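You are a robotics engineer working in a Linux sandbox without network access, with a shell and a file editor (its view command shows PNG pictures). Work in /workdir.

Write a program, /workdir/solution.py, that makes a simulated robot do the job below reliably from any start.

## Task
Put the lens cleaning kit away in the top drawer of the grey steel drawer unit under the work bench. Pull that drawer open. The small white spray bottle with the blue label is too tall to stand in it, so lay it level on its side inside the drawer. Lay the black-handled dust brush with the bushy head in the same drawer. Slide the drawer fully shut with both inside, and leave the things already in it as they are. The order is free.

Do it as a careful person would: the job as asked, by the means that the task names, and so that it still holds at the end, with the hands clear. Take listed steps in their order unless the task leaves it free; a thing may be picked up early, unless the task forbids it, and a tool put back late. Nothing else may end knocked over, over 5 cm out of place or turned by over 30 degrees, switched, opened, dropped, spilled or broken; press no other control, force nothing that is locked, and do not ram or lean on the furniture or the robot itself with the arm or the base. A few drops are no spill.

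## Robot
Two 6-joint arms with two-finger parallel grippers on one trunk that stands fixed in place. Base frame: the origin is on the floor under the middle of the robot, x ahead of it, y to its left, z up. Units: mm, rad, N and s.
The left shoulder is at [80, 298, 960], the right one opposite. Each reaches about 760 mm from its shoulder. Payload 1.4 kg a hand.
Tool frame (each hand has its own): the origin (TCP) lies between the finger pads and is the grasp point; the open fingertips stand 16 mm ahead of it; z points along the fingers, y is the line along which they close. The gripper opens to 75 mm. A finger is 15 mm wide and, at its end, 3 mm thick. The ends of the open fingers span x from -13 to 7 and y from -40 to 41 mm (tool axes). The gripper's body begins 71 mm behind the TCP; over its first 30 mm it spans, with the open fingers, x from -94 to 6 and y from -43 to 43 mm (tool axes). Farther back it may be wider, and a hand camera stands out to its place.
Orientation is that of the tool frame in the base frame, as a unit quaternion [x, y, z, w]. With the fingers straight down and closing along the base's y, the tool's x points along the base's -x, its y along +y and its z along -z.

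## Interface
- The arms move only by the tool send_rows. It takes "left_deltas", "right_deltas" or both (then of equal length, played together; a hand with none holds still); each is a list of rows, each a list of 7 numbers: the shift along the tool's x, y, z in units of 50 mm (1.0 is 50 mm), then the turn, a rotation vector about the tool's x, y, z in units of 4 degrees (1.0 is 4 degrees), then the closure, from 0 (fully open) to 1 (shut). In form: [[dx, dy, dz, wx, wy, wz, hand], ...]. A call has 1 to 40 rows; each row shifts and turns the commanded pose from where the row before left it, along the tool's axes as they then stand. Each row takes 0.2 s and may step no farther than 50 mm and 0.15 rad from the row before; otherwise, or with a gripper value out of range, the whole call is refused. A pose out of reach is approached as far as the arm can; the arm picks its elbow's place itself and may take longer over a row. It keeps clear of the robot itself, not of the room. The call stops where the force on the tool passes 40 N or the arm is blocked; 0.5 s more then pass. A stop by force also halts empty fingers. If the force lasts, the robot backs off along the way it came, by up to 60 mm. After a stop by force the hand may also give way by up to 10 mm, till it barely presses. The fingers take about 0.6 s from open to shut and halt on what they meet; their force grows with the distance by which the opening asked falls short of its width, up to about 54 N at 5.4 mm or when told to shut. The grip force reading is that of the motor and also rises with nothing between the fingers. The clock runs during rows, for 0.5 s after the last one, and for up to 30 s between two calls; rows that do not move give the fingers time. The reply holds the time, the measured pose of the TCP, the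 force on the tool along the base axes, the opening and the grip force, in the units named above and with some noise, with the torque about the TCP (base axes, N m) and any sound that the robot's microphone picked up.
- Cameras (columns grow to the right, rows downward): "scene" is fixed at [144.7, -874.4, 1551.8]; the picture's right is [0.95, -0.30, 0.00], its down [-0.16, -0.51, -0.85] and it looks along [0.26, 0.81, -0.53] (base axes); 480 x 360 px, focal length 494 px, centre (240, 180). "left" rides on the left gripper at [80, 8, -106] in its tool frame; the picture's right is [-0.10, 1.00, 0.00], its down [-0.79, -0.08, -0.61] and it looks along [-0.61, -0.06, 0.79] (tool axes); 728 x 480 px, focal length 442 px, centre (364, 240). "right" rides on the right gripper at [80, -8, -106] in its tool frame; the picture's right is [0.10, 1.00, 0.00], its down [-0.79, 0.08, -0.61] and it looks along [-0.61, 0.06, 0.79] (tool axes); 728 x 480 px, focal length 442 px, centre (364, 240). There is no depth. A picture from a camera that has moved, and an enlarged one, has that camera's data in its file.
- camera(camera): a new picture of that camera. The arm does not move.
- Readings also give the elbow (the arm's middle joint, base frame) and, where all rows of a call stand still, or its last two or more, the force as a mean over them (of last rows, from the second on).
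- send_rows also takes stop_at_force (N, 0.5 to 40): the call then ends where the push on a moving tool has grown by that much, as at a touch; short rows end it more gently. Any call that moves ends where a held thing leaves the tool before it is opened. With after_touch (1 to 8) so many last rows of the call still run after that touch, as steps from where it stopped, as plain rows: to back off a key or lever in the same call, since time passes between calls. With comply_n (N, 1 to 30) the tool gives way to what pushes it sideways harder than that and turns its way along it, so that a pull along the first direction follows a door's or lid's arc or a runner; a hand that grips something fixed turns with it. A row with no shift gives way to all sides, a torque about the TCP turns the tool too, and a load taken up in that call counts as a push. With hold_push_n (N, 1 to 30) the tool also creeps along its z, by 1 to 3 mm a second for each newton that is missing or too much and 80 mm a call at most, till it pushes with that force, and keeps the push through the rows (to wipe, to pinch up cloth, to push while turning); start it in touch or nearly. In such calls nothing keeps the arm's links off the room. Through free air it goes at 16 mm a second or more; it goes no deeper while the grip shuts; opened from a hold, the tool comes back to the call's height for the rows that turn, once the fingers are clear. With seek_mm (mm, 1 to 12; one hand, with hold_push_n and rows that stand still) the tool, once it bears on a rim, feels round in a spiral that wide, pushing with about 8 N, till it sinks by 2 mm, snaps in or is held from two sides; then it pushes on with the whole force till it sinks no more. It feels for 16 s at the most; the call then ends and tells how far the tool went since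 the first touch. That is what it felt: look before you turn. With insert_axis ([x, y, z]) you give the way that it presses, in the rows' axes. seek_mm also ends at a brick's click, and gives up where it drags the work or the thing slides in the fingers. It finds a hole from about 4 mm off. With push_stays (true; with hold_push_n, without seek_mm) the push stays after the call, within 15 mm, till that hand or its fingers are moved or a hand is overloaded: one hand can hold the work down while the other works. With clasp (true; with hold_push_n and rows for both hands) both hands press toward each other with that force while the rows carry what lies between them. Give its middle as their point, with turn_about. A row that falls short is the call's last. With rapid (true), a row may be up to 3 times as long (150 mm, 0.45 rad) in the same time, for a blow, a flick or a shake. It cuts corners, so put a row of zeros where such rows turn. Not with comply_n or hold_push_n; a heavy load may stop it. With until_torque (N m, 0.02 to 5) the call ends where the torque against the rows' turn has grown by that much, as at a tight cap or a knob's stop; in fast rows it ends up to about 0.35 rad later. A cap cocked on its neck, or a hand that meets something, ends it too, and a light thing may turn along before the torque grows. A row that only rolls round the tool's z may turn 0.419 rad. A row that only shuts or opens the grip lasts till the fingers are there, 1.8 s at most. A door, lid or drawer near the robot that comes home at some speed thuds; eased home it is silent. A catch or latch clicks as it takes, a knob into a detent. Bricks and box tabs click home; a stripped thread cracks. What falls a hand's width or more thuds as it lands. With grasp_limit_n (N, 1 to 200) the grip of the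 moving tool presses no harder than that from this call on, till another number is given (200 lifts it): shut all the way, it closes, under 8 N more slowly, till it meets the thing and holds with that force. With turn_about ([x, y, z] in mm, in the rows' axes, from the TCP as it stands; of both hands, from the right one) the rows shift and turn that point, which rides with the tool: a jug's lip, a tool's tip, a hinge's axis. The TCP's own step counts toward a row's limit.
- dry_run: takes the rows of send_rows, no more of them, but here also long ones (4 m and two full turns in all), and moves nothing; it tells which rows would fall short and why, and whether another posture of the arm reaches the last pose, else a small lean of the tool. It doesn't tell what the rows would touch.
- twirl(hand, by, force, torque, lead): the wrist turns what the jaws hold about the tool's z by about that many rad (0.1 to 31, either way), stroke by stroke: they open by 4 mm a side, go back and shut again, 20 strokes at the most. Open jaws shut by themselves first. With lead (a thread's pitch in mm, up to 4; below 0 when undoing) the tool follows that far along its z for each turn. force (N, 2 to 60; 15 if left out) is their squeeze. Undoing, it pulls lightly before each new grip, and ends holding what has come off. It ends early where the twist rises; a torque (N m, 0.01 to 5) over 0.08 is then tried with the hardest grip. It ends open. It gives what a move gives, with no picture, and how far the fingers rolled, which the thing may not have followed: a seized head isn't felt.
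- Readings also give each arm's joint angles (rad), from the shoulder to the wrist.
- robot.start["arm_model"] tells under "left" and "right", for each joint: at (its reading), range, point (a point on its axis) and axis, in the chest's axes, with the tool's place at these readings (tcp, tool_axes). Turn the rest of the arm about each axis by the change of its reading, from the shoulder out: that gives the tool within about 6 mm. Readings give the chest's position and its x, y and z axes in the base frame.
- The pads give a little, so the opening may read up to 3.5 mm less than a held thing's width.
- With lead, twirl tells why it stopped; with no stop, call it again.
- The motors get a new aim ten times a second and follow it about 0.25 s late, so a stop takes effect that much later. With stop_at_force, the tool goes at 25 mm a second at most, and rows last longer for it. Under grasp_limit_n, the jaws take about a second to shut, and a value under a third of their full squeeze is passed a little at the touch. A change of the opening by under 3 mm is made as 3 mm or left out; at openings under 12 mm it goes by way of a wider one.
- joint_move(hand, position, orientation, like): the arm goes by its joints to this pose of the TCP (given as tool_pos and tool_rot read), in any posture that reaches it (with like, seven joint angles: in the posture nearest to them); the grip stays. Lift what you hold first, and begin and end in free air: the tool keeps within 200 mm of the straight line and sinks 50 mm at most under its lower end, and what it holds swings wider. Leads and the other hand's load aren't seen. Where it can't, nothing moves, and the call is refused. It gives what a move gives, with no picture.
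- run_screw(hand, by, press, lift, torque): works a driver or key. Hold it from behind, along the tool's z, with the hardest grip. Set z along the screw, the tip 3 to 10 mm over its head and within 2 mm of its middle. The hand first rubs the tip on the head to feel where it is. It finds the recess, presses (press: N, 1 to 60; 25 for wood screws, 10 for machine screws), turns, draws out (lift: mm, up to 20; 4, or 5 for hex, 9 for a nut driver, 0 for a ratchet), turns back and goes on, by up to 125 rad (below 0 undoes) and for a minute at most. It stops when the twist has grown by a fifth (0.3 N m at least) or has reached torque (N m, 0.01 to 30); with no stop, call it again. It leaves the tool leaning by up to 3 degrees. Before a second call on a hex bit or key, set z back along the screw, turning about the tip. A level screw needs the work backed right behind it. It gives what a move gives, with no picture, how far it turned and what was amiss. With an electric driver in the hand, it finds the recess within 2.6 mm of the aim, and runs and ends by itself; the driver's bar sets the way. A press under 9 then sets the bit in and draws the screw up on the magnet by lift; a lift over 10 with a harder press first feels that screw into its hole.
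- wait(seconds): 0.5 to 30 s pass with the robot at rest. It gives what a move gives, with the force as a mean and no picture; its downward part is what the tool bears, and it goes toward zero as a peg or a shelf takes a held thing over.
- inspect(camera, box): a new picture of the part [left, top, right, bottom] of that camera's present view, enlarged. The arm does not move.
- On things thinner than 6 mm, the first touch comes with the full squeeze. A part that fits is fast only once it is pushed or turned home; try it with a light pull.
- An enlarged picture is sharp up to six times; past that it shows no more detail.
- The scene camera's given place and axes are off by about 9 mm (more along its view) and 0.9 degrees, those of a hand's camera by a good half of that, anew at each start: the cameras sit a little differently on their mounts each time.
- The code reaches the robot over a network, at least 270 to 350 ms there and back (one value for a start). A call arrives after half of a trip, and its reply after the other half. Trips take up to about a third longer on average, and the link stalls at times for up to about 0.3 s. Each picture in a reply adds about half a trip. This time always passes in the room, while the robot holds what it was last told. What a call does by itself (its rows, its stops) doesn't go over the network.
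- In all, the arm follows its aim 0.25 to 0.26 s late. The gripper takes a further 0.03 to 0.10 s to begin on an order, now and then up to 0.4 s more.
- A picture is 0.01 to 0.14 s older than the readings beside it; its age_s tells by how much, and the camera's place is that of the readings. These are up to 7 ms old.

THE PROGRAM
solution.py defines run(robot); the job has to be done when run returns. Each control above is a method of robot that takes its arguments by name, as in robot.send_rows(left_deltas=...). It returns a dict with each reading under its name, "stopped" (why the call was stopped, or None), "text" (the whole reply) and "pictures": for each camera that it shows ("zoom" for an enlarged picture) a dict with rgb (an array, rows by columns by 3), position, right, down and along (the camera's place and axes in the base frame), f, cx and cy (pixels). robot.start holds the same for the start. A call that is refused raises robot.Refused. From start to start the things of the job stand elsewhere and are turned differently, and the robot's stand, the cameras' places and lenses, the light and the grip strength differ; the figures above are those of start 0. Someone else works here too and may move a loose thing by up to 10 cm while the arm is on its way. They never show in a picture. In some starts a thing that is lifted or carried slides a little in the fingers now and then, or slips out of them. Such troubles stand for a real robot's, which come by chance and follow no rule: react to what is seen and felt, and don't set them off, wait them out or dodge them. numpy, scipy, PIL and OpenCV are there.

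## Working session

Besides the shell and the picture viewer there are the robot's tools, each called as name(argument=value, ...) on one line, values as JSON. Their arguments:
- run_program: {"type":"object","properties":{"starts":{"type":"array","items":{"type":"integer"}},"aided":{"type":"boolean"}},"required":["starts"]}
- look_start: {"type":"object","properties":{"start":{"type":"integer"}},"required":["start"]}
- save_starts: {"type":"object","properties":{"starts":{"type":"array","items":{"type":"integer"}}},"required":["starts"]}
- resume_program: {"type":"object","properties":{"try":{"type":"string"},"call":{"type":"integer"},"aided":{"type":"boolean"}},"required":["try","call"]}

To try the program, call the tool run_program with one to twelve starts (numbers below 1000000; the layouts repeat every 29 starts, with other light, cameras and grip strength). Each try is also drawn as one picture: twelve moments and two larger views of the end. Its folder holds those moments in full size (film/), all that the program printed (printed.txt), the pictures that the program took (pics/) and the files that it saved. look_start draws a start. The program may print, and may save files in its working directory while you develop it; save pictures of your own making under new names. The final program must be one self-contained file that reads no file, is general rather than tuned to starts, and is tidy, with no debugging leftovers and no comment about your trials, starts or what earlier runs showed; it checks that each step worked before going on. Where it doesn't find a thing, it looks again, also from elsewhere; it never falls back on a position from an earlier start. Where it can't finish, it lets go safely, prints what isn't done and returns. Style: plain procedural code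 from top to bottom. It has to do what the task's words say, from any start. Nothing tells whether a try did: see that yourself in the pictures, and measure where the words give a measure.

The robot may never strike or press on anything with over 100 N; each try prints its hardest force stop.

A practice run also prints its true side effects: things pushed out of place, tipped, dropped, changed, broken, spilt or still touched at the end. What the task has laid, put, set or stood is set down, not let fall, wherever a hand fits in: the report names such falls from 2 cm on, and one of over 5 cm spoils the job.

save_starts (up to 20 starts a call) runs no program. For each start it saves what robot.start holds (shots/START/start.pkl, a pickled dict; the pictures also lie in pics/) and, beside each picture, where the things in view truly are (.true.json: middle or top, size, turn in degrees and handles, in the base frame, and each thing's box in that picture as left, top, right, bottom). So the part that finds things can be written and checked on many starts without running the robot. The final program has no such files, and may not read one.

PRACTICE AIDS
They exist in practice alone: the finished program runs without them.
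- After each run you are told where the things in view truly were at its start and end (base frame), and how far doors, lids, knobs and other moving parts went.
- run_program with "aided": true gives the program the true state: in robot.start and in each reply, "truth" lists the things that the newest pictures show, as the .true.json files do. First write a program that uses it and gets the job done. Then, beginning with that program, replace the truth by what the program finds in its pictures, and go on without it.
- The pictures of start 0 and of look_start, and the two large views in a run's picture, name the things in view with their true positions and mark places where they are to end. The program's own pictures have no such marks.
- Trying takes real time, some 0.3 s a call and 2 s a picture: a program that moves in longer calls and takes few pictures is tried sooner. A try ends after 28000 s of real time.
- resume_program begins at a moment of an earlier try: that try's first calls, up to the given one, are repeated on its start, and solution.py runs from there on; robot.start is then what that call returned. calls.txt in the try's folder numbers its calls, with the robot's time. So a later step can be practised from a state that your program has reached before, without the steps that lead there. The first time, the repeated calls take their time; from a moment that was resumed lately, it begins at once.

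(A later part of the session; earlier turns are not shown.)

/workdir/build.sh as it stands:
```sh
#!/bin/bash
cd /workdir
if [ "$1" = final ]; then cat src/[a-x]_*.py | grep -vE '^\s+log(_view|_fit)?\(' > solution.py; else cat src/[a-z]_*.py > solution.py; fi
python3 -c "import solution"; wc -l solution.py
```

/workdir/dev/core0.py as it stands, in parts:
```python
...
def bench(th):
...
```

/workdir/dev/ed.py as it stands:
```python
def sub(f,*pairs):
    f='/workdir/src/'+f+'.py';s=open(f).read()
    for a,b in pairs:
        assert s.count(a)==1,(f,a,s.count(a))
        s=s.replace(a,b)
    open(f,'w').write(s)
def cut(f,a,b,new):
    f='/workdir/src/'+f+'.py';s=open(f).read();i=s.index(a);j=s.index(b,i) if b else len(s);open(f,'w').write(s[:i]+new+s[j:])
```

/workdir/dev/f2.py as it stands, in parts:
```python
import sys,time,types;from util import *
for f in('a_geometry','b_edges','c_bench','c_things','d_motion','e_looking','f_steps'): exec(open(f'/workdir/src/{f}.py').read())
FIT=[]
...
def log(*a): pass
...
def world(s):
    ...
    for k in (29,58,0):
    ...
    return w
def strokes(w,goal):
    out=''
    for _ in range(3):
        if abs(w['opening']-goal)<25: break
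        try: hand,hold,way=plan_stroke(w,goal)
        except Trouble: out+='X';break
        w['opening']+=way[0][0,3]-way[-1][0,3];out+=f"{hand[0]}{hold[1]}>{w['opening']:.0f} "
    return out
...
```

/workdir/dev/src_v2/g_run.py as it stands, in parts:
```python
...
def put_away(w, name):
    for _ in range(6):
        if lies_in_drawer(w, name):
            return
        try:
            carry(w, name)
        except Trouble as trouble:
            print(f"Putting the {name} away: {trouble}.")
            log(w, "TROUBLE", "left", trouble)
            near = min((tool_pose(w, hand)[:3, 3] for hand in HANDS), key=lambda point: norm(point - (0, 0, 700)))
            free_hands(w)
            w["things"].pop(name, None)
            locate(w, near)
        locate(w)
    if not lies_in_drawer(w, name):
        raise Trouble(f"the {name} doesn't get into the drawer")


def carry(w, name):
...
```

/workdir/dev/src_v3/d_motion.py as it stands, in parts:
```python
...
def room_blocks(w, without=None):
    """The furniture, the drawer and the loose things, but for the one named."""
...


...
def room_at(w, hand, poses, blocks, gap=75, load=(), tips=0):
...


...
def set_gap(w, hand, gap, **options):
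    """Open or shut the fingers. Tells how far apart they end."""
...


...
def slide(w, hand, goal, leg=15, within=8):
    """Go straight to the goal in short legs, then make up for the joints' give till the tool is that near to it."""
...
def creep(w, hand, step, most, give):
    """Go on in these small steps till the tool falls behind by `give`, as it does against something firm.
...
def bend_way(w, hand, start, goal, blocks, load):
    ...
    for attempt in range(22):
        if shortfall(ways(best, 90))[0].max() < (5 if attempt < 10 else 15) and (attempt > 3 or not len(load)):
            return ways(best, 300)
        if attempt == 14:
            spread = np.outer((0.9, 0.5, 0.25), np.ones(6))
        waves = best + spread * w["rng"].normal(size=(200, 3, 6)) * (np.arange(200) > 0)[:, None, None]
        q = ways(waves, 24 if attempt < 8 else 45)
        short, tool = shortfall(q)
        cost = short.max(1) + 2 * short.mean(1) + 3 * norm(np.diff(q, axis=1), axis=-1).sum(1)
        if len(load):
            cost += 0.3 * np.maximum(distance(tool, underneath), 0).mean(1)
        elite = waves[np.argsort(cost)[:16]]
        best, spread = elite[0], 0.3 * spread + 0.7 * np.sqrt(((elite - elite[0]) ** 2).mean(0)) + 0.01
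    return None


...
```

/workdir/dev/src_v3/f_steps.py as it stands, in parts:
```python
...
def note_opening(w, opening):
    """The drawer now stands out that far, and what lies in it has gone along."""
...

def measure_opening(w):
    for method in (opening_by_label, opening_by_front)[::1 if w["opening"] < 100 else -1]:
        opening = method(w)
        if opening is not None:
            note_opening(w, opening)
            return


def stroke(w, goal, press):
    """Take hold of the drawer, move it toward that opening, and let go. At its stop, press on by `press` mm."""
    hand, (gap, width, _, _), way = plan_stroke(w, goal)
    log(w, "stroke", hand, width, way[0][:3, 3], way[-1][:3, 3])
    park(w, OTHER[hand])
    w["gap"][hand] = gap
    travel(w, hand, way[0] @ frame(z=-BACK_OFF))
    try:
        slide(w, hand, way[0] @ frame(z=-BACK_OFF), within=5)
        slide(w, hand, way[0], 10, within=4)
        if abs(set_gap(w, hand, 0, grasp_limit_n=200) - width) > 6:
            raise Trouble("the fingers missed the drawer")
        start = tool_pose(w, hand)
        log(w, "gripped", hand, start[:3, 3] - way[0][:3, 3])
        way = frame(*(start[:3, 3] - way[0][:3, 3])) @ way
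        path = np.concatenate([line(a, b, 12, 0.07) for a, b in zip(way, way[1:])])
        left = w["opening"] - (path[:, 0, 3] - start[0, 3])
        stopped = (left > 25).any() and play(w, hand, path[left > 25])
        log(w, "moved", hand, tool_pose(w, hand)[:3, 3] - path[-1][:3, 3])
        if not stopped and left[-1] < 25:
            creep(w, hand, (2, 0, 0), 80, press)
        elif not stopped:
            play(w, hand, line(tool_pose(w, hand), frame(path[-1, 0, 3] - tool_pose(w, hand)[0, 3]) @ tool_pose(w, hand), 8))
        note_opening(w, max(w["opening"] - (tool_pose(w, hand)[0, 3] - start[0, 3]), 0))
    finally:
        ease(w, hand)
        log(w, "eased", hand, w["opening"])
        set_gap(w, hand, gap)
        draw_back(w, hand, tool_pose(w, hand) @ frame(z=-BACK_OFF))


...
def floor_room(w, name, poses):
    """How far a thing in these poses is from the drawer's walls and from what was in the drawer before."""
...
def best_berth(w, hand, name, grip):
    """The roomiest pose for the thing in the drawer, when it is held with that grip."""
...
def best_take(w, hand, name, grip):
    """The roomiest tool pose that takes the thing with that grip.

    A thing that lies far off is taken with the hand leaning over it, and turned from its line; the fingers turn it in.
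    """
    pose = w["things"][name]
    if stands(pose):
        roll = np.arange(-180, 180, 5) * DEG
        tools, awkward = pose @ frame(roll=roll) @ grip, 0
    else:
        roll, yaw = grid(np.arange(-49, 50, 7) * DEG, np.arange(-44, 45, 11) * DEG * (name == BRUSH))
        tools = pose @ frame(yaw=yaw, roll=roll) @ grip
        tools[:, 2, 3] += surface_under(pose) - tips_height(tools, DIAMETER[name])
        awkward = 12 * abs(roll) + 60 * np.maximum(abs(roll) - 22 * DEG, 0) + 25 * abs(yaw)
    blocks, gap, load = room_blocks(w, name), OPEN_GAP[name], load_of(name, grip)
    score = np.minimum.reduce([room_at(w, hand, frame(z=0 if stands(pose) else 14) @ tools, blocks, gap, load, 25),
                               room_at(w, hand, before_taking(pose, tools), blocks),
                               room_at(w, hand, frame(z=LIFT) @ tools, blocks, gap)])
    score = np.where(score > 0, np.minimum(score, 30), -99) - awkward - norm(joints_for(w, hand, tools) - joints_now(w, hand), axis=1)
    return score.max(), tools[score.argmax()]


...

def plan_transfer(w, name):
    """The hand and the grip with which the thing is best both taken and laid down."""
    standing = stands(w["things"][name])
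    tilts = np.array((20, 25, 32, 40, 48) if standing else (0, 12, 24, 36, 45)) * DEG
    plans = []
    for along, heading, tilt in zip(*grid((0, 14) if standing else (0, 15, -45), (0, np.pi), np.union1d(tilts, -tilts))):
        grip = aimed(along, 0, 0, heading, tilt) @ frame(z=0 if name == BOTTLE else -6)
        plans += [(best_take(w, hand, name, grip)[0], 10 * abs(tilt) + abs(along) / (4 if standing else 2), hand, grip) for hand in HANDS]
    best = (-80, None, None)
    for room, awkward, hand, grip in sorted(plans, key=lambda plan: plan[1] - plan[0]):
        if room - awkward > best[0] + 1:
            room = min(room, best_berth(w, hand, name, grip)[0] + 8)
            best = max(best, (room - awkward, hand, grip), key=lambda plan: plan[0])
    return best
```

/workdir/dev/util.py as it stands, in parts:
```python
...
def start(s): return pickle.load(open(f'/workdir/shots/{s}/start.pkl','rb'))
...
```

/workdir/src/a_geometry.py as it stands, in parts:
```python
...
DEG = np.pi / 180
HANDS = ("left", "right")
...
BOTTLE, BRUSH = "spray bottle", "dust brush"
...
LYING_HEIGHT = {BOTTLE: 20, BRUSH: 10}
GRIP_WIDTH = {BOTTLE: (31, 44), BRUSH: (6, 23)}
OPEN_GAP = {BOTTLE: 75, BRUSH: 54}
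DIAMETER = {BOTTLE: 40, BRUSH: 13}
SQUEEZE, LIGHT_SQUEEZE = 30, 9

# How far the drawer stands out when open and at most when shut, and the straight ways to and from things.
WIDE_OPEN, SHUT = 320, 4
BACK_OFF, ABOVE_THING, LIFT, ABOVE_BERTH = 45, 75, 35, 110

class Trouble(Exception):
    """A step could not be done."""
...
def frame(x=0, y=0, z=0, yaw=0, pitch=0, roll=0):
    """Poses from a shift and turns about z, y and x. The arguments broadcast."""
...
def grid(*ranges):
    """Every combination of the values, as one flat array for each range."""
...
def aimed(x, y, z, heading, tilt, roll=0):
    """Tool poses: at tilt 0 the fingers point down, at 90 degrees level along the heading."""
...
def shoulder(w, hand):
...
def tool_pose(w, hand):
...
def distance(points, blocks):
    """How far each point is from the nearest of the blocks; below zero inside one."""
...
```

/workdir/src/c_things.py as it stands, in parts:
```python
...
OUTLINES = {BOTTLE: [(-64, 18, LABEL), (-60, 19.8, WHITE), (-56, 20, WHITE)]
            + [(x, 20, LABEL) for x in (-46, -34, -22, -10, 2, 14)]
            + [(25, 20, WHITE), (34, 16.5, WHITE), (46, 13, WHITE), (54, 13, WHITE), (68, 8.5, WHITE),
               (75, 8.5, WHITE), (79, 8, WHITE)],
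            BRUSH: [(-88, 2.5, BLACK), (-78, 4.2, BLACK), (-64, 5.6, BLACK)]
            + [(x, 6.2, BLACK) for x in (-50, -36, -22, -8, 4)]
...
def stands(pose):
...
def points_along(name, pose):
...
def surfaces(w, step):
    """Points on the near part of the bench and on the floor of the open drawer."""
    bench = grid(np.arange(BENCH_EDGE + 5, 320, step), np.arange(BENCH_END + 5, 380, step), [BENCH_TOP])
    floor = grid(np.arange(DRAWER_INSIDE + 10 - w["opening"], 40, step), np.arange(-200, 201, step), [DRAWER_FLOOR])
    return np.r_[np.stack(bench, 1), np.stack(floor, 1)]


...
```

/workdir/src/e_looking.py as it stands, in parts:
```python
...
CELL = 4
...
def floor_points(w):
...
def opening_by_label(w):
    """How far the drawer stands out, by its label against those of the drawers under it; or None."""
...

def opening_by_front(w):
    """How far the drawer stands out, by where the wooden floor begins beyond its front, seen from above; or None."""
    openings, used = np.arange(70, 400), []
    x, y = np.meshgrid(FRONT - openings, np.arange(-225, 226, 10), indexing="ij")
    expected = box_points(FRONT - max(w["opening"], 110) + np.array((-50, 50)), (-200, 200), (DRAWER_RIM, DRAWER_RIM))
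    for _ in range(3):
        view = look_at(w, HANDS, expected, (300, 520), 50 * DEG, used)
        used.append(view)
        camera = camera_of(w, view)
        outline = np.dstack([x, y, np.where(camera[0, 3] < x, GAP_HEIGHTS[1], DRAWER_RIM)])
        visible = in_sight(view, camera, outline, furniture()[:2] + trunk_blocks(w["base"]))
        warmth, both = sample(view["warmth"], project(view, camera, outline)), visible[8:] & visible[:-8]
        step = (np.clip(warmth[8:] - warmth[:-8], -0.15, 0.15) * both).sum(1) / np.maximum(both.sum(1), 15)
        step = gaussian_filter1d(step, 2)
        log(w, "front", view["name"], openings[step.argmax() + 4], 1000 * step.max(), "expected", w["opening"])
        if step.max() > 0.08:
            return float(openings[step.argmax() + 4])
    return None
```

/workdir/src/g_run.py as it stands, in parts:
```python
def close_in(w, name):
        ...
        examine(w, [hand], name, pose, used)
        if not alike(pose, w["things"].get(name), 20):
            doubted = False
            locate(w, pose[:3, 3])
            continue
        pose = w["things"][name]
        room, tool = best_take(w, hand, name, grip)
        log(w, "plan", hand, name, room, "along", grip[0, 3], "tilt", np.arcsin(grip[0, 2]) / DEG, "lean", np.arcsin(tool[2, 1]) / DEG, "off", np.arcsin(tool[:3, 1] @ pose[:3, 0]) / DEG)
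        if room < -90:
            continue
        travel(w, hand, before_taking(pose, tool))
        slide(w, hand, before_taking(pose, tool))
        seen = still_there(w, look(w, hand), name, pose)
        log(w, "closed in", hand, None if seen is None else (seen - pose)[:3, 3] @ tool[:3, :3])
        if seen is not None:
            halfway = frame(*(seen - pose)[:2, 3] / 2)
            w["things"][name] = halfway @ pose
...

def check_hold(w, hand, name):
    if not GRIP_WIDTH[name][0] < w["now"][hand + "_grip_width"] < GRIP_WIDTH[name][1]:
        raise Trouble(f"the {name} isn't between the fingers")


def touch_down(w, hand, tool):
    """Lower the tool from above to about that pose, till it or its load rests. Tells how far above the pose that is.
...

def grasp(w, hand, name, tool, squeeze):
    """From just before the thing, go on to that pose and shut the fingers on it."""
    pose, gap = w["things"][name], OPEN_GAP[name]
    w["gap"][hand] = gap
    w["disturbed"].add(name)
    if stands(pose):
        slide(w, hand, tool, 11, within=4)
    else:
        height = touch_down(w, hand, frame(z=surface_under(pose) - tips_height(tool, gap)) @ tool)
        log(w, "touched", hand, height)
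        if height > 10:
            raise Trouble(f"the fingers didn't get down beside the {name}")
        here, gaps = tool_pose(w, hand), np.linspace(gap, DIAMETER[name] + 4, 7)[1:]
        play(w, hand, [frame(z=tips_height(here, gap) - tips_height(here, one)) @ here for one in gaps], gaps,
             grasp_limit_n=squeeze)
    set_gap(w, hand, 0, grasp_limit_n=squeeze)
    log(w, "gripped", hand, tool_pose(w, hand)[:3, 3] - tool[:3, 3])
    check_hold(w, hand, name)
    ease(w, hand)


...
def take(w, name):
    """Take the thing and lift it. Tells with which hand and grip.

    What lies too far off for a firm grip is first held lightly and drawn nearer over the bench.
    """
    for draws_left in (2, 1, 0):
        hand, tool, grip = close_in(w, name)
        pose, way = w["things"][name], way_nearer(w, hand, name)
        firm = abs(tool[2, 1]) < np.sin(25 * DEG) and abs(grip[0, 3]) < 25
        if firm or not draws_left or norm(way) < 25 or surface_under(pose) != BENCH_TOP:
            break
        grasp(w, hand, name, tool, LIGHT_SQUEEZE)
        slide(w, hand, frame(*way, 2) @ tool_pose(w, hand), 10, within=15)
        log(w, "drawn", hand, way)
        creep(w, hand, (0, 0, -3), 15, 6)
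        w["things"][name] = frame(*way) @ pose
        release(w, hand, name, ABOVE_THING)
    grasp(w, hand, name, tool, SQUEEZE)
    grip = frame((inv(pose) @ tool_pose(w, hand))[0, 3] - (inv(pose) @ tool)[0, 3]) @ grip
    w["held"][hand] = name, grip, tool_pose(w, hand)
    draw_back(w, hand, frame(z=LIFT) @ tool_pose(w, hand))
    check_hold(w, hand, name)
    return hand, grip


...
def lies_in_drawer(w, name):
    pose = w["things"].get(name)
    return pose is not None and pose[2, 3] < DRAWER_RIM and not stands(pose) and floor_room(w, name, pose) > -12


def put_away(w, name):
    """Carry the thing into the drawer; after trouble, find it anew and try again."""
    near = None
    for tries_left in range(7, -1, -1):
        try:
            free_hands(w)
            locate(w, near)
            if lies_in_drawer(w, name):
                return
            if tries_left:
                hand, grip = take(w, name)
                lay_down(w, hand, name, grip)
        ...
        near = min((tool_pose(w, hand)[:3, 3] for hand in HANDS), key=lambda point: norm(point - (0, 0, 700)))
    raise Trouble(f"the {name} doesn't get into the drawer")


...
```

View /workdir/dev/a.png

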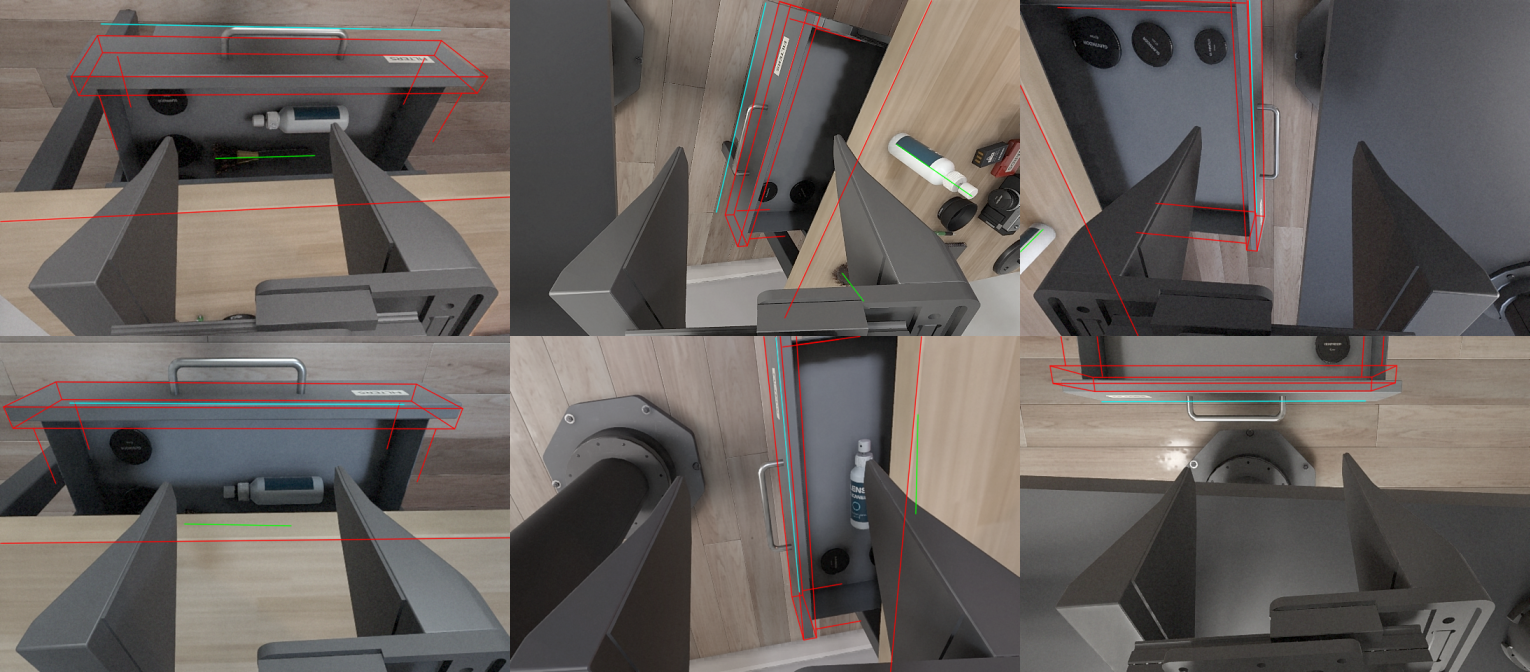

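```bash
cd /workdir/dev && export OMP_NUM_THREADS=1; cat > e.py <<'E'
exec(open('ed.py').read())
sub('d_motion',('''        cost = short.max(1) + 2 * short.mean(1) + 3 * norm(np.diff(q, axis=1), axis=-1).sum(1)
        if len(load):
            cost += 0.3 * np.maximum(distance(tool, underneath), 0).mean(1)
''','''        toll = 4 + 0.1 * np.maximum(distance(tool[:, 1:], underneath), 0) if len(load) else 3
        cost = short.max(1) + 2 * short.mean(1) + (toll * norm(np.diff(q, axis=1), axis=-1)).sum(1)
'''))
sub('e_looking',('''def opening_by_front(w):
    """How far the drawer stands out, by where the wooden floor begins beyond its front, seen from above; or None."""
    openings, used = np.arange(70, 400), []
''','''def opening_by_front(w, felt):
    """How far the drawer stands out, by where the wooden floor begins beyond its front, seen from above; or None.

    An opening that the hand has felt is more exact, and needs only a view that roughly agrees.
    """
    openings, used, seen = np.arange(70, 400), [], []
'''),
('''            return float(openings[step.argmax() + 4])
    return None
''','''            seen.append(openings[step.argmax() + 4] - 2)
            if felt and abs(seen[-1] - w["opening"]) < 30:
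                return w["opening"] + np.clip(seen[-1] - w["opening"], -6, 6) / 2
    return np.median(seen) if seen else None
'''))
cut('f_steps','def measure_opening','def stroke','''def measure_opening(w, felt):
    far_out = w["opening"] >= 100
    opening = opening_by_front(w, felt) if far_out else opening_by_label(w)
    if opening is None:
        opening = opening_by_label(w) if far_out else opening_by_front(w, felt)
    if opening is not None:
        note_opening(w, opening)


''')
sub('f_steps',('''        note_opening(w, max(w["opening"] - (tool_pose(w, hand)[0, 3] - start[0, 3]), 0))
''','''        pushed = tool_pose(w, hand)[0, 3] - start[0, 3]
        note_opening(w, max(w["opening"] - pushed + np.clip(pushed, -SLACK, SLACK), 0))
        if abs(w["now"][hand + "_grip_width"] - width) > 7:
            raise Trouble("the fingers lost the drawer")
'''),
('''        if abs(set_gap(w, hand, 0, grasp_limit_n=200) - width) > 6:''','''        if abs(set_gap(w, hand, 0, grasp_limit_n=200) - width) > 7:'''),
('''            stroke(w, goal, press)
        except Trouble as trouble:
            print(f"Moving the drawer: {trouble}.")
''','''            stroke(w, goal, press)
            felt = True
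        except Trouble as trouble:
            print(f"Moving the drawer: {trouble}.")
            felt = False
'''),('        measure_opening(w)\n','        measure_opening(w, felt)\n'))
sub('a_geometry',('''# How far the drawer stands out when open and at most when shut, and the straight ways to and from things.
WIDE_OPEN, SHUT = 320, 4
''','''# How far the drawer stands out when open and at most when shut, and how far it stays behind the hand.
WIDE_OPEN, SHUT, SLACK = 320, 4, 5
# The straight ways to and from things.
'''))
E
python3 e.py; cat > mv.py <<'E'
from f2 import *
def job(s):
    w=world(s);w['opening']=o=315 if s!=14 else 280;rng=np.random.default_rng(s)
    c=floor_points(w);tk=(np.min([norm(c[...,:2]-(u-o,-150),axis=-1) for u in(115,215,315)],0)<35).astype(np.uint8)
    w['floor']=CELL*cv2.distanceTransform(np.pad(1-tk[1:-1,1:-1],1),cv2.DIST_L2,5)
    out=[]
    for name in (BOTTLE,BRUSH):
        p0=w['things'][name];r=''
        for a in np.arange(0,360,45)*DEG:
            p=frame(85*np.cos(a),85*np.sin(a))@p0
            if name==BRUSH: p=p@frame(yaw=rng.uniform(-.5,.5))
            if points_along(name,p)[:,0].min()<-10: r+='-';continue
            w['things'][name]=p;room,hand,grip=plan_transfer(w,name);r+='X' if hand is None else 'o' if room>0 else 'w'
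        out.append(r);w['things'][name]=p0
        if name==BOTTLE: room,hand,grip=plan_transfer(w,name);w['things'][name]=best_berth(w,hand,name,grip)[1]
    return s,out
if __name__=='__main__':
    from multiprocessing import Pool
    R=Pool(2).map(job,range(29));print(*[f'{s}:{a}/{b}' for s,(a,b) in R])
    for i in (0,1): t=''.join(o[i] for s,o in R);print({c:t.count(c) for c in 'owX-'})
E
time python3 mv.py; grep -h "view" ../runs/016_start16/log.txt | sed -E 's/.*dust b//' | uniq | tail -4
```

```text
0:oooooooo/ooo---oo 1:Xooooooo/wwoooooo 2:oooo-ooo/wwoo-www 3:oXo---oo/ooo-o-oo 4:Xooooooo/woo---oo 5:ooo---oo/XXwoooww 6:wooooooo/wwo---oo 7:Xooooooo/ooooooww 8:wooooooo/woo---wX 9:ooo---oo/woooooow 10:oooooooo/ooo---oo 11:Xooooooo/Xwoo-oow 12:ooo---oo/oooooooo 13:ooo---oo/oooooooo 14:oooooowo/oooooooo 15:XXXXoooo/ooo---oo 16:oooooooo/ooo----o 17:ooo---oo/wooooooo 18:oXXooooo/oooooooo 19:ooo---oo/wo----wX 20:oooooooo/oo-----w 21:oooo-ooo/ooo--oww 22:oooo-ooo/ooo--ooo 23:ooo---oo/oooooooo 24:oooooooo/ooooooow 25:oooo-ooo/ooo---oo 26:XXoooooX/ooo---oo 27:oooo-ooo/oooooooo 28:XXXXoooo/ooo---oo
{'o': 182, 'w': 3, 'X': 18, '-': 29}
{'o': 151, 'w': 28, 'X': 5, '-': 48}
 [ 63.3 -82.6 756. ] 0
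 [ 60.3 -14.6 747. ] 143
 [-153.9   99.   551. ] 143
 [158.2 101.8 551. ] 143
real	1m55.142s
user	3m28.313s
sys	0m1.147s
```

```bash
cd /workdir/dev && export OMP_NUM_THREADS=1; cat > mv2.py <<'E'
from f2 import *
for s,ks in {1:[0],3:[1],4:[0],7:[0],11:[0],15:[0,1,2,3],18:[1,2],26:[0,1,7],28:[0,1,2,3]}.items():
    w=world(s);w['opening']=315;name=BOTTLE;p0=w['things'][name]
    for k in ks:
        a=k*45*DEG;p=frame(85*np.cos(a),85*np.sin(a))@p0;w['things'][name]=p
        out=f'{s}.{k} {p[:2,3].round()} '
        for hand in HANDS:
            out+=f' {hand[0]} {norm((shoulder(w,hand)-p)[:2,3]):.0f}'
            for alongs in ((0,14),(50,)):
                al,h,t,r=grid(alongs,(0,np.pi),np.arange(-90,91,5)*DEG,np.arange(-180,180,5)*DEG)
                tools=p@frame(roll=r)@aimed(al,0,0,h,t)
                sc=room_at(w,hand,tools,room_blocks(w,name));b=sc.argmax();out+=f' [{sc.max():.0f} a{al[b]} h{h[b]:.0f} t{t[b]/DEG:.0f}]'
        print(out)
E
python3 mv2.py
```

```text
1.0 [227.   3.]  l 770 [-42 a0 h0 t-90] [-4 a50 h0 t0] r 778 [-42 a0 h0 t-90] [-42 a50 h0 t-90]
3.1 [102. 165.]  l 785 [-42 a0 h0 t-90] [-42 a50 h0 t-90] r 742 [-1 a14 h0 t-20] [29 a50 h0 t-15]
4.0 [263. 177.]  l 747 [-1 a14 h0 t-15] [13 a50 h0 t-10] r 882 [-42 a0 h0 t-90] [-42 a50 h0 t-90]
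7.0 [263.  97.]  l 575 [26 a14 h0 t-30] [30 a50 h3 t50] r 843 [-42 a0 h0 t-90] [-42 a50 h0 t-90]
11.0 [233. 144.]  l 749 [-1 a14 h0 t-15] [17 a50 h0 t-10] r 914 [-42 a0 h0 t-90] [-42 a50 h0 t-90]
15.0 [207. 159.]  l 878 [-42 a0 h0 t-90] [-42 a50 h0 t-90] r 764 [-25 a14 h0 t-5] [11 a50 h0 t-5]
15.1 [182. 219.]  l 870 [-42 a0 h0 t-90] [-42 a50 h0 t-90] r 800 [-42 a0 h0 t-90] [-42 a50 h0 t-90]
15.2 [122. 244.]  l 820 [-42 a0 h0 t-90] [-42 a50 h0 t-90] r 793 [-42 a0 h0 t-90] [-42 a50 h0 t-90]
15.3 [ 62. 219.]  l 755 [20 a14 h0 t-10] [34 a50 h0 t-10] r 745 [-1 a14 h0 t-15] [35 a50 h0 t-15]
18.1 [148. 181.]  l 869 [-42 a0 h0 t-90] [-42 a50 h0 t-90] r 780 [-42 a0 h0 t-90] [-42 a50 h0 t-90]
18.2 [ 88. 206.]  l 824 [-42 a0 h0 t-90] [-42 a50 h0 t-90] r 779 [-42 a0 h0 t-90] [-42 a50 h0 t-90]
26.0 [295. 155.]  l 773 [-42 a0 h0 t-90] [-33 a50 h0 t0] r 875 [-42 a0 h0 t-90] [-42 a50 h0 t-90]
26.1 [270. 215.]  l 740 [-1 a14 h0 t-15] [6 a50 h0 t-5] r 888 [-42 a0 h0 t-90] [-42 a50 h0 t-90]
26.7 [270.  95.]  l 761 [-20 a14 h0 t-10] [11 a50 h0 t-5] r 823 [-42 a0 h0 t-90] [-42 a50 h0 t-90]
28.0 [240. 117.]  l 872 [-42 a0 h0 t-90] [-42 a50 h0 t-90] r 763 [-25 a14 h0 t-5] [11 a50 h0 t-5]
28.1 [215. 177.]  l 871 [-42 a0 h0 t-90] [-42 a50 h0 t-90] r 805 [-42 a0 h0 t-90] [-42 a50 h0 t-90]
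28.2 [155. 202.]  l 827 [-42 a0 h0 t-90] [-42 a50 h0 t-90] r 805 [-42 a0 h0 t-90] [-42 a50 h0 t-90]
28.3 [ 95. 177.]  l 762 [-20 a14 h0 t-5] [11 a50 h0 t-5] r 762 [-25 a14 h0 t-5] [11 a50 h0 t-5]
```

```bash
cd /workdir/dev && export OMP_NUM_THREADS=1; cat > e.py <<'E'
exec(open('ed.py').read())
sub('a_geometry',('''GRIP_WIDTH = {BOTTLE: (31, 44), BRUSH: (6, 23)}
''',''),('SQUEEZE, LIGHT_SQUEEZE = 30, 9\n','''SQUEEZE, LIGHT_SQUEEZE = 30, 9
# A grip is firm if it is within that many mm of the thing's middle, and the hand leans no farther than that.
FIRM_REACH, FIRM_LEAN = 25, 25 * DEG
'''))
sub('c_things',('w["opening"], 40, step)','w["opening"], 60, step)'))
cut('f_steps','def plan_transfer',None,'''def plan_transfer(w, name):
    """The hand and the grip with which the thing is best both taken and laid down, or else just reached."""
    standing = stands(w["things"][name])
    tilts = np.array((0, 6, 12, 20, 25, 32, 40, 48) if standing else (0, 12, 24, 36, 45)) * DEG
    places = (0, 14, 50) if standing else (0, 15, -45) if name == BOTTLE else (0, 15, 36, -45, -74)
    plans = []
    for along, heading, tilt in zip(*grid(places, (0, np.pi), np.union1d(tilts, -tilts))):
        grip = aimed(along, 0, 0, heading, tilt) @ frame(z=0 if name == BOTTLE and along < FIRM_REACH else -6)
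        awkward = 10 * abs(tilt) + abs(along) / (4 if standing else 2) + 30 * (abs(along) > FIRM_REACH)
        plans += [(best_take(w, hand, name, grip)[0], awkward, hand, grip) for hand in HANDS]
    best = (-200, None, None)
    for room, awkward, hand, grip in sorted(plans, key=lambda plan: plan[1] - plan[0]):
        if room - awkward > best[0] + 1:
            if abs(grip[0, 3]) < FIRM_REACH:
                room = min(room, best_berth(w, hand, name, grip)[0] + 8)
            best = max(best, (room - awkward, hand, grip), key=lambda plan: plan[0])
    return best
''')
sub('f_steps',('np.minimum(score, 30), -99)','np.minimum(score, 30), -np.inf)'))
sub('g_run',('if room < -90:','if room == -np.inf:'),
('''def check_hold(w, hand, name):
    if not GRIP_WIDTH[name][0] < w["now"][hand + "_grip_width"] < GRIP_WIDTH[name][1]:
''','''def check_hold(w, hand, name, grip):
    """Make sure that the fingers are as far apart as the thing is thick near that grip."""
    widths = 2 * np.interp(grip[0, 3] + np.arange(-22, 23), *np.array(OUTLINES[name])[:, :2].T)
    if not max(widths.min() - 6, 3) < w["now"][hand + "_grip_width"] < widths.max() + 4:
'''),
('def grasp(w, hand, name, tool, squeeze):','def grasp(w, hand, name, tool, grip, squeeze):'),
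('''        firm = abs(tool[2, 1]) < np.sin(25 * DEG) and abs(grip[0, 3]) < 25
''','''        firm = abs(tool[2, 1]) < np.sin(FIRM_LEAN) and abs(grip[0, 3]) < FIRM_REACH
'''),
('''        grasp(w, hand, name, tool, LIGHT_SQUEEZE)
        slide(w, hand, frame(*way, 2) @ tool_pose(w, hand), 10, within=15)
        log(w, "drawn", hand, way)
        creep(w, hand, (0, 0, -3), 15, 6)
''','''        grasp(w, hand, name, tool, grip, SQUEEZE if stands(pose) else LIGHT_SQUEEZE)
        nearer = frame(*way) @ tool_pose(w, hand)
        slide(w, hand, frame(z=LIFT if stands(pose) else 2) @ nearer, 10, within=15)
        log(w, "drawn", hand, way)
        if stands(pose):
            touch_down(w, hand, nearer)
        else:
            creep(w, hand, (0, 0, -3), 15, 6)
'''),
('grasp(w, hand, name, tool, SQUEEZE)','grasp(w, hand, name, tool, grip, SQUEEZE)'),
('''    What lies too far off for a firm grip is first held lightly and drawn nearer over the bench.''','''    What is too far off for a firm grip is first drawn nearer over the bench.'''),
(''' and not stands(pose) and floor_room(w, name, pose) > -12
''',''' and not stands(pose)
'''),
('''            if lies_in_drawer(w, name):
                return
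''','''            level = name == BRUSH or floor_room(w, name, w["things"][name]) > -12
            if lies_in_drawer(w, name) and level:
                return
'''),
('''    raise Trouble(f"the {name} doesn't get into the drawer")
''','''    if not lies_in_drawer(w, name):
        raise Trouble(f"the {name} doesn't get into the drawer")
    print(f"The {name} lies close against something in the drawer, and may not be level.")
'''))
s=open('/workdir/src/g_run.py').read().replace('check_hold(w, hand, name)\n','check_hold(w, hand, name, grip)\n');open('/workdir/src/g_run.py','w').write(s)
E
python3 e.py; (cd ..; ./build.sh); python3 f2.py 'range(29)' | cut -d'|' -f2,3 | sed -E 's/ +/ /g'; python3 mv.py
```

```text
1680 solution.py
 l 14 31 +0 gz -32 gx-1 lean 0 mis 0 berth [-161. 70.] -90 | l 28 16 +2 gz -24 gx1 lean 0 mis -0 berth [-81. 10.] 90 
 r 14 27 +0 gz -32 gx-1 lean 0 mis 0 berth [-181. -10.] -67 | r 22 14 +0 gz -0 gx1 lean 21 mis -0 berth [-101. 10.] -67 
 r 13 31 +0 gz 0 gx-1 lean 0 mis 0 berth [-161. -10.] 90 | l 13 14 +-4 gz 45 gx-1 lean -21 mis 20 berth [-81. 50.] -45 
 l 13 31 +0 gz 0 gx-1 lean 0 mis 0 berth [-161. -10.] 90 | r 28 15 +2 gz -24 gx1 lean 0 mis -0 berth [-81. 30.] -90 
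 l 14 29 +0 gz -32 gx-1 lean 0 mis 0 berth [-141. 90.] -112 | r 28 21 +-4 gz 36 gx-1 lean 0 mis 0 berth [-101. -30.] 45 
 r 13 31 +0 gz 0 gx-1 lean 0 mis 0 berth [-161. -10.] 90 | r -11 9 +-0 gz 0 gx-1 lean 42 mis -0 berth [-81. 10.] 112 
 l 14 31 +0 gz -32 gx-1 lean 0 mis 0 berth [-161. 10.] 90 | r 27 13 +-4 gz 36 gx-1 lean 7 mis -0 berth [-81. 50.] 90 
 l 14 15 +0 gz -32 gx-1 lean 0 mis 0 berth [-101. 10.] 180 | l 27 8 +4 gz -36 gx1 lean 7 mis -0 berth [-181. 70.] 45 
 l 14 24 +0 gz -32 gx-1 lean 0 mis 0 berth [-101. 90.] -112 | l -4 15 +-4 gz 45 gx-1 lean 35 mis 9 berth [-201. 10.] -90 
 r 13 31 +0 gz 0 gx-1 lean 0 mis 0 berth [-161. -10.] 90 | l 28 17 +2 gz -24 gx1 lean 0 mis -0 berth [-101. 30.] 90 
 r 14 31 +0 gz -25 gx-1 lean -0 mis 0 berth [-161. -10.] 90 | l 25 18 +-1 gz 12 gx-1 lean -14 mis -0 berth [-101. 50.] -90 
 l 14 31 +0 gz -32 gx-1 lean 0 mis 0 berth [-161. 30.] 90 | l 23 12 +4 gz -45 gx1 lean -21 mis -0 berth [-81. -30.] -135 
 l 13 31 +0 gz 0 gx-1 lean 0 mis 0 berth [-161. -10.] 90 | r 29 15 +-2 gz 24 gx-1 lean 0 mis 0 berth [-81. 30.] 90 
 l 13 31 +0 gz 0 gx-1 lean 0 mis 0 berth [-161. -10.] 90 | r 29 17 +-2 gz 24 gx-1 lean 0 mis 0 berth [-101. 50.] 90 
 r 14 30 +0 gz -25 gx-1 lean 0 mis 0 berth [-142.2 30. ] 90 | l 15 11 +-0 gz 0 gx-1 lean 21 mis 10 berth [-142.2 150. ] 0 
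 r 14 14 +14 gz -25 gx-1 lean 0 mis 0 berth [-101. -50.] 158 | r 24 14 +0 gz -0 gx1 lean -14 mis -0 berth [-161. 30.] 158 
 l 14 31 +0 gz -32 gx1 lean -0 mis -0 berth [-161. -10.] 90 | l 28 19 +-0 gz 0 gx-1 lean 0 mis 0 berth [-101. 70.] -90 
 r 13 31 +0 gz 0 gx-1 lean 0 mis 0 berth [-161. -10.] 90 | r 27 16 +2 gz -24 gx1 lean 7 mis -0 berth [-81. 90.] -90 
 r 14 15 +0 gz -32 gx-1 lean 0 mis 0 berth [-101. -70.] 180 | r 28 20 +4 gz -36 gx1 lean 0 mis -0 berth [-161. 50.] -112 
 r 13 31 +0 gz 0 gx-1 lean 0 mis 0 berth [-161. -10.] 90 | l 7 14 +4 gz -45 gx1 lean 28 mis 10 berth [-81. 50.] 135 
 l 14 14 +0 gz -32 gx-1 lean -0 mis 0 berth [-101. 30.] 158 | l 22 14 +-1 gz 12 gx-1 lean 21 mis 0 berth [-121. 110.] 0 
 r 13 31 +0 gz 0 gx-1 lean 0 mis 0 berth [-161. -10.] 90 | l 22 17 +2 gz -24 gx1 lean 21 mis -0 berth [-101. 30.] 90 
 l 13 31 +0 gz -20 gx-1 lean -0 mis 0 berth [-161. 70.] -90 | l 29 21 +-0 gz 0 gx-1 lean 0 mis -0 berth [-101. 10.] -90 
 r 13 11 +0 gz -6 gx-1 lean 0 mis 0 berth [-161. -50.] 23 | l 23 5 +4 gz -36 gx1 lean -21 mis -0 berth [-81. -70.] -158 
 r 14 31 +0 gz -32 gx-1 lean -0 mis 0 berth [-161. -10.] 90 | l 22 23 +0 gz -0 gx1 lean -21 mis -0 berth [-101. 90.] 90 
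 r 14 31 +0 gz -6 gx-1 lean 0 mis 0 berth [-161. -10.] 90 | r 27 14 +2 gz -24 gx1 lean -7 mis -0 berth [-81. 90.] -90 
 l 14 29 +0 gz -32 gx-1 lean -0 mis 0 berth [-141. 70.] -112 | r 22 17 +0 gz -0 gx1 lean 21 mis -0 berth [-161. -50.] 180 
 r 14 27 +0 gz -20 gx-1 lean 0 mis 0 berth [-121. -10.] -135 | r 29 29 +-0 gz 0 gx-1 lean 0 mis 0 berth [-181. 50.] 68 
 r 14 14 +14 gz -25 gx-1 lean 0 mis 0 berth [-101. -50.] -158 | r 28 17 +-4 gz 36 gx-1 lean 0 mis -0 berth [-161. 30.] 68 
0:oooooooo/ooo---oo 1:wooooooo/wwoooooo 2:oooo-ooo/wwoo-www 3:owo---oo/ooo-o-oo 4:wooooooo/woo---oo 5:ooo---oo/wwwoooww 6:wooooooo/wwo---oo 7:Xooooooo/ooooooww 8:wooooooo/woo---ww 9:ooo---oo/woooooow 10:oooooooo/ooo---oo 11:wooooooo/wwoo-oow 12:ooo---oo/oooooooo 13:ooo---oo/oooooooo 14:oooooowo/oooooooo 15:wXXooooo/ooo---oo 16:oooooooo/ooo----o 17:ooo---oo/wooooooo 18:oXXooooo/oooooooo 19:ooo---oo/wo----ww 20:oooooooo/oo-----w 21:oooo-ooo/ooo--oww 22:oooo-ooo/ooo--ooo 23:ooo---oo/oooooooo 24:oooooooo/ooooooow 25:oooo-ooo/ooo---oo 26:XwoooooX/ooo---oo 27:oooo-ooo/oooooooo 28:wXXwoooo/ooo---oo
{'o': 183, 'w': 11, 'X': 9, '-': 29}
{'o': 151, 'w': 33, 'X': 0, '-': 48}
```

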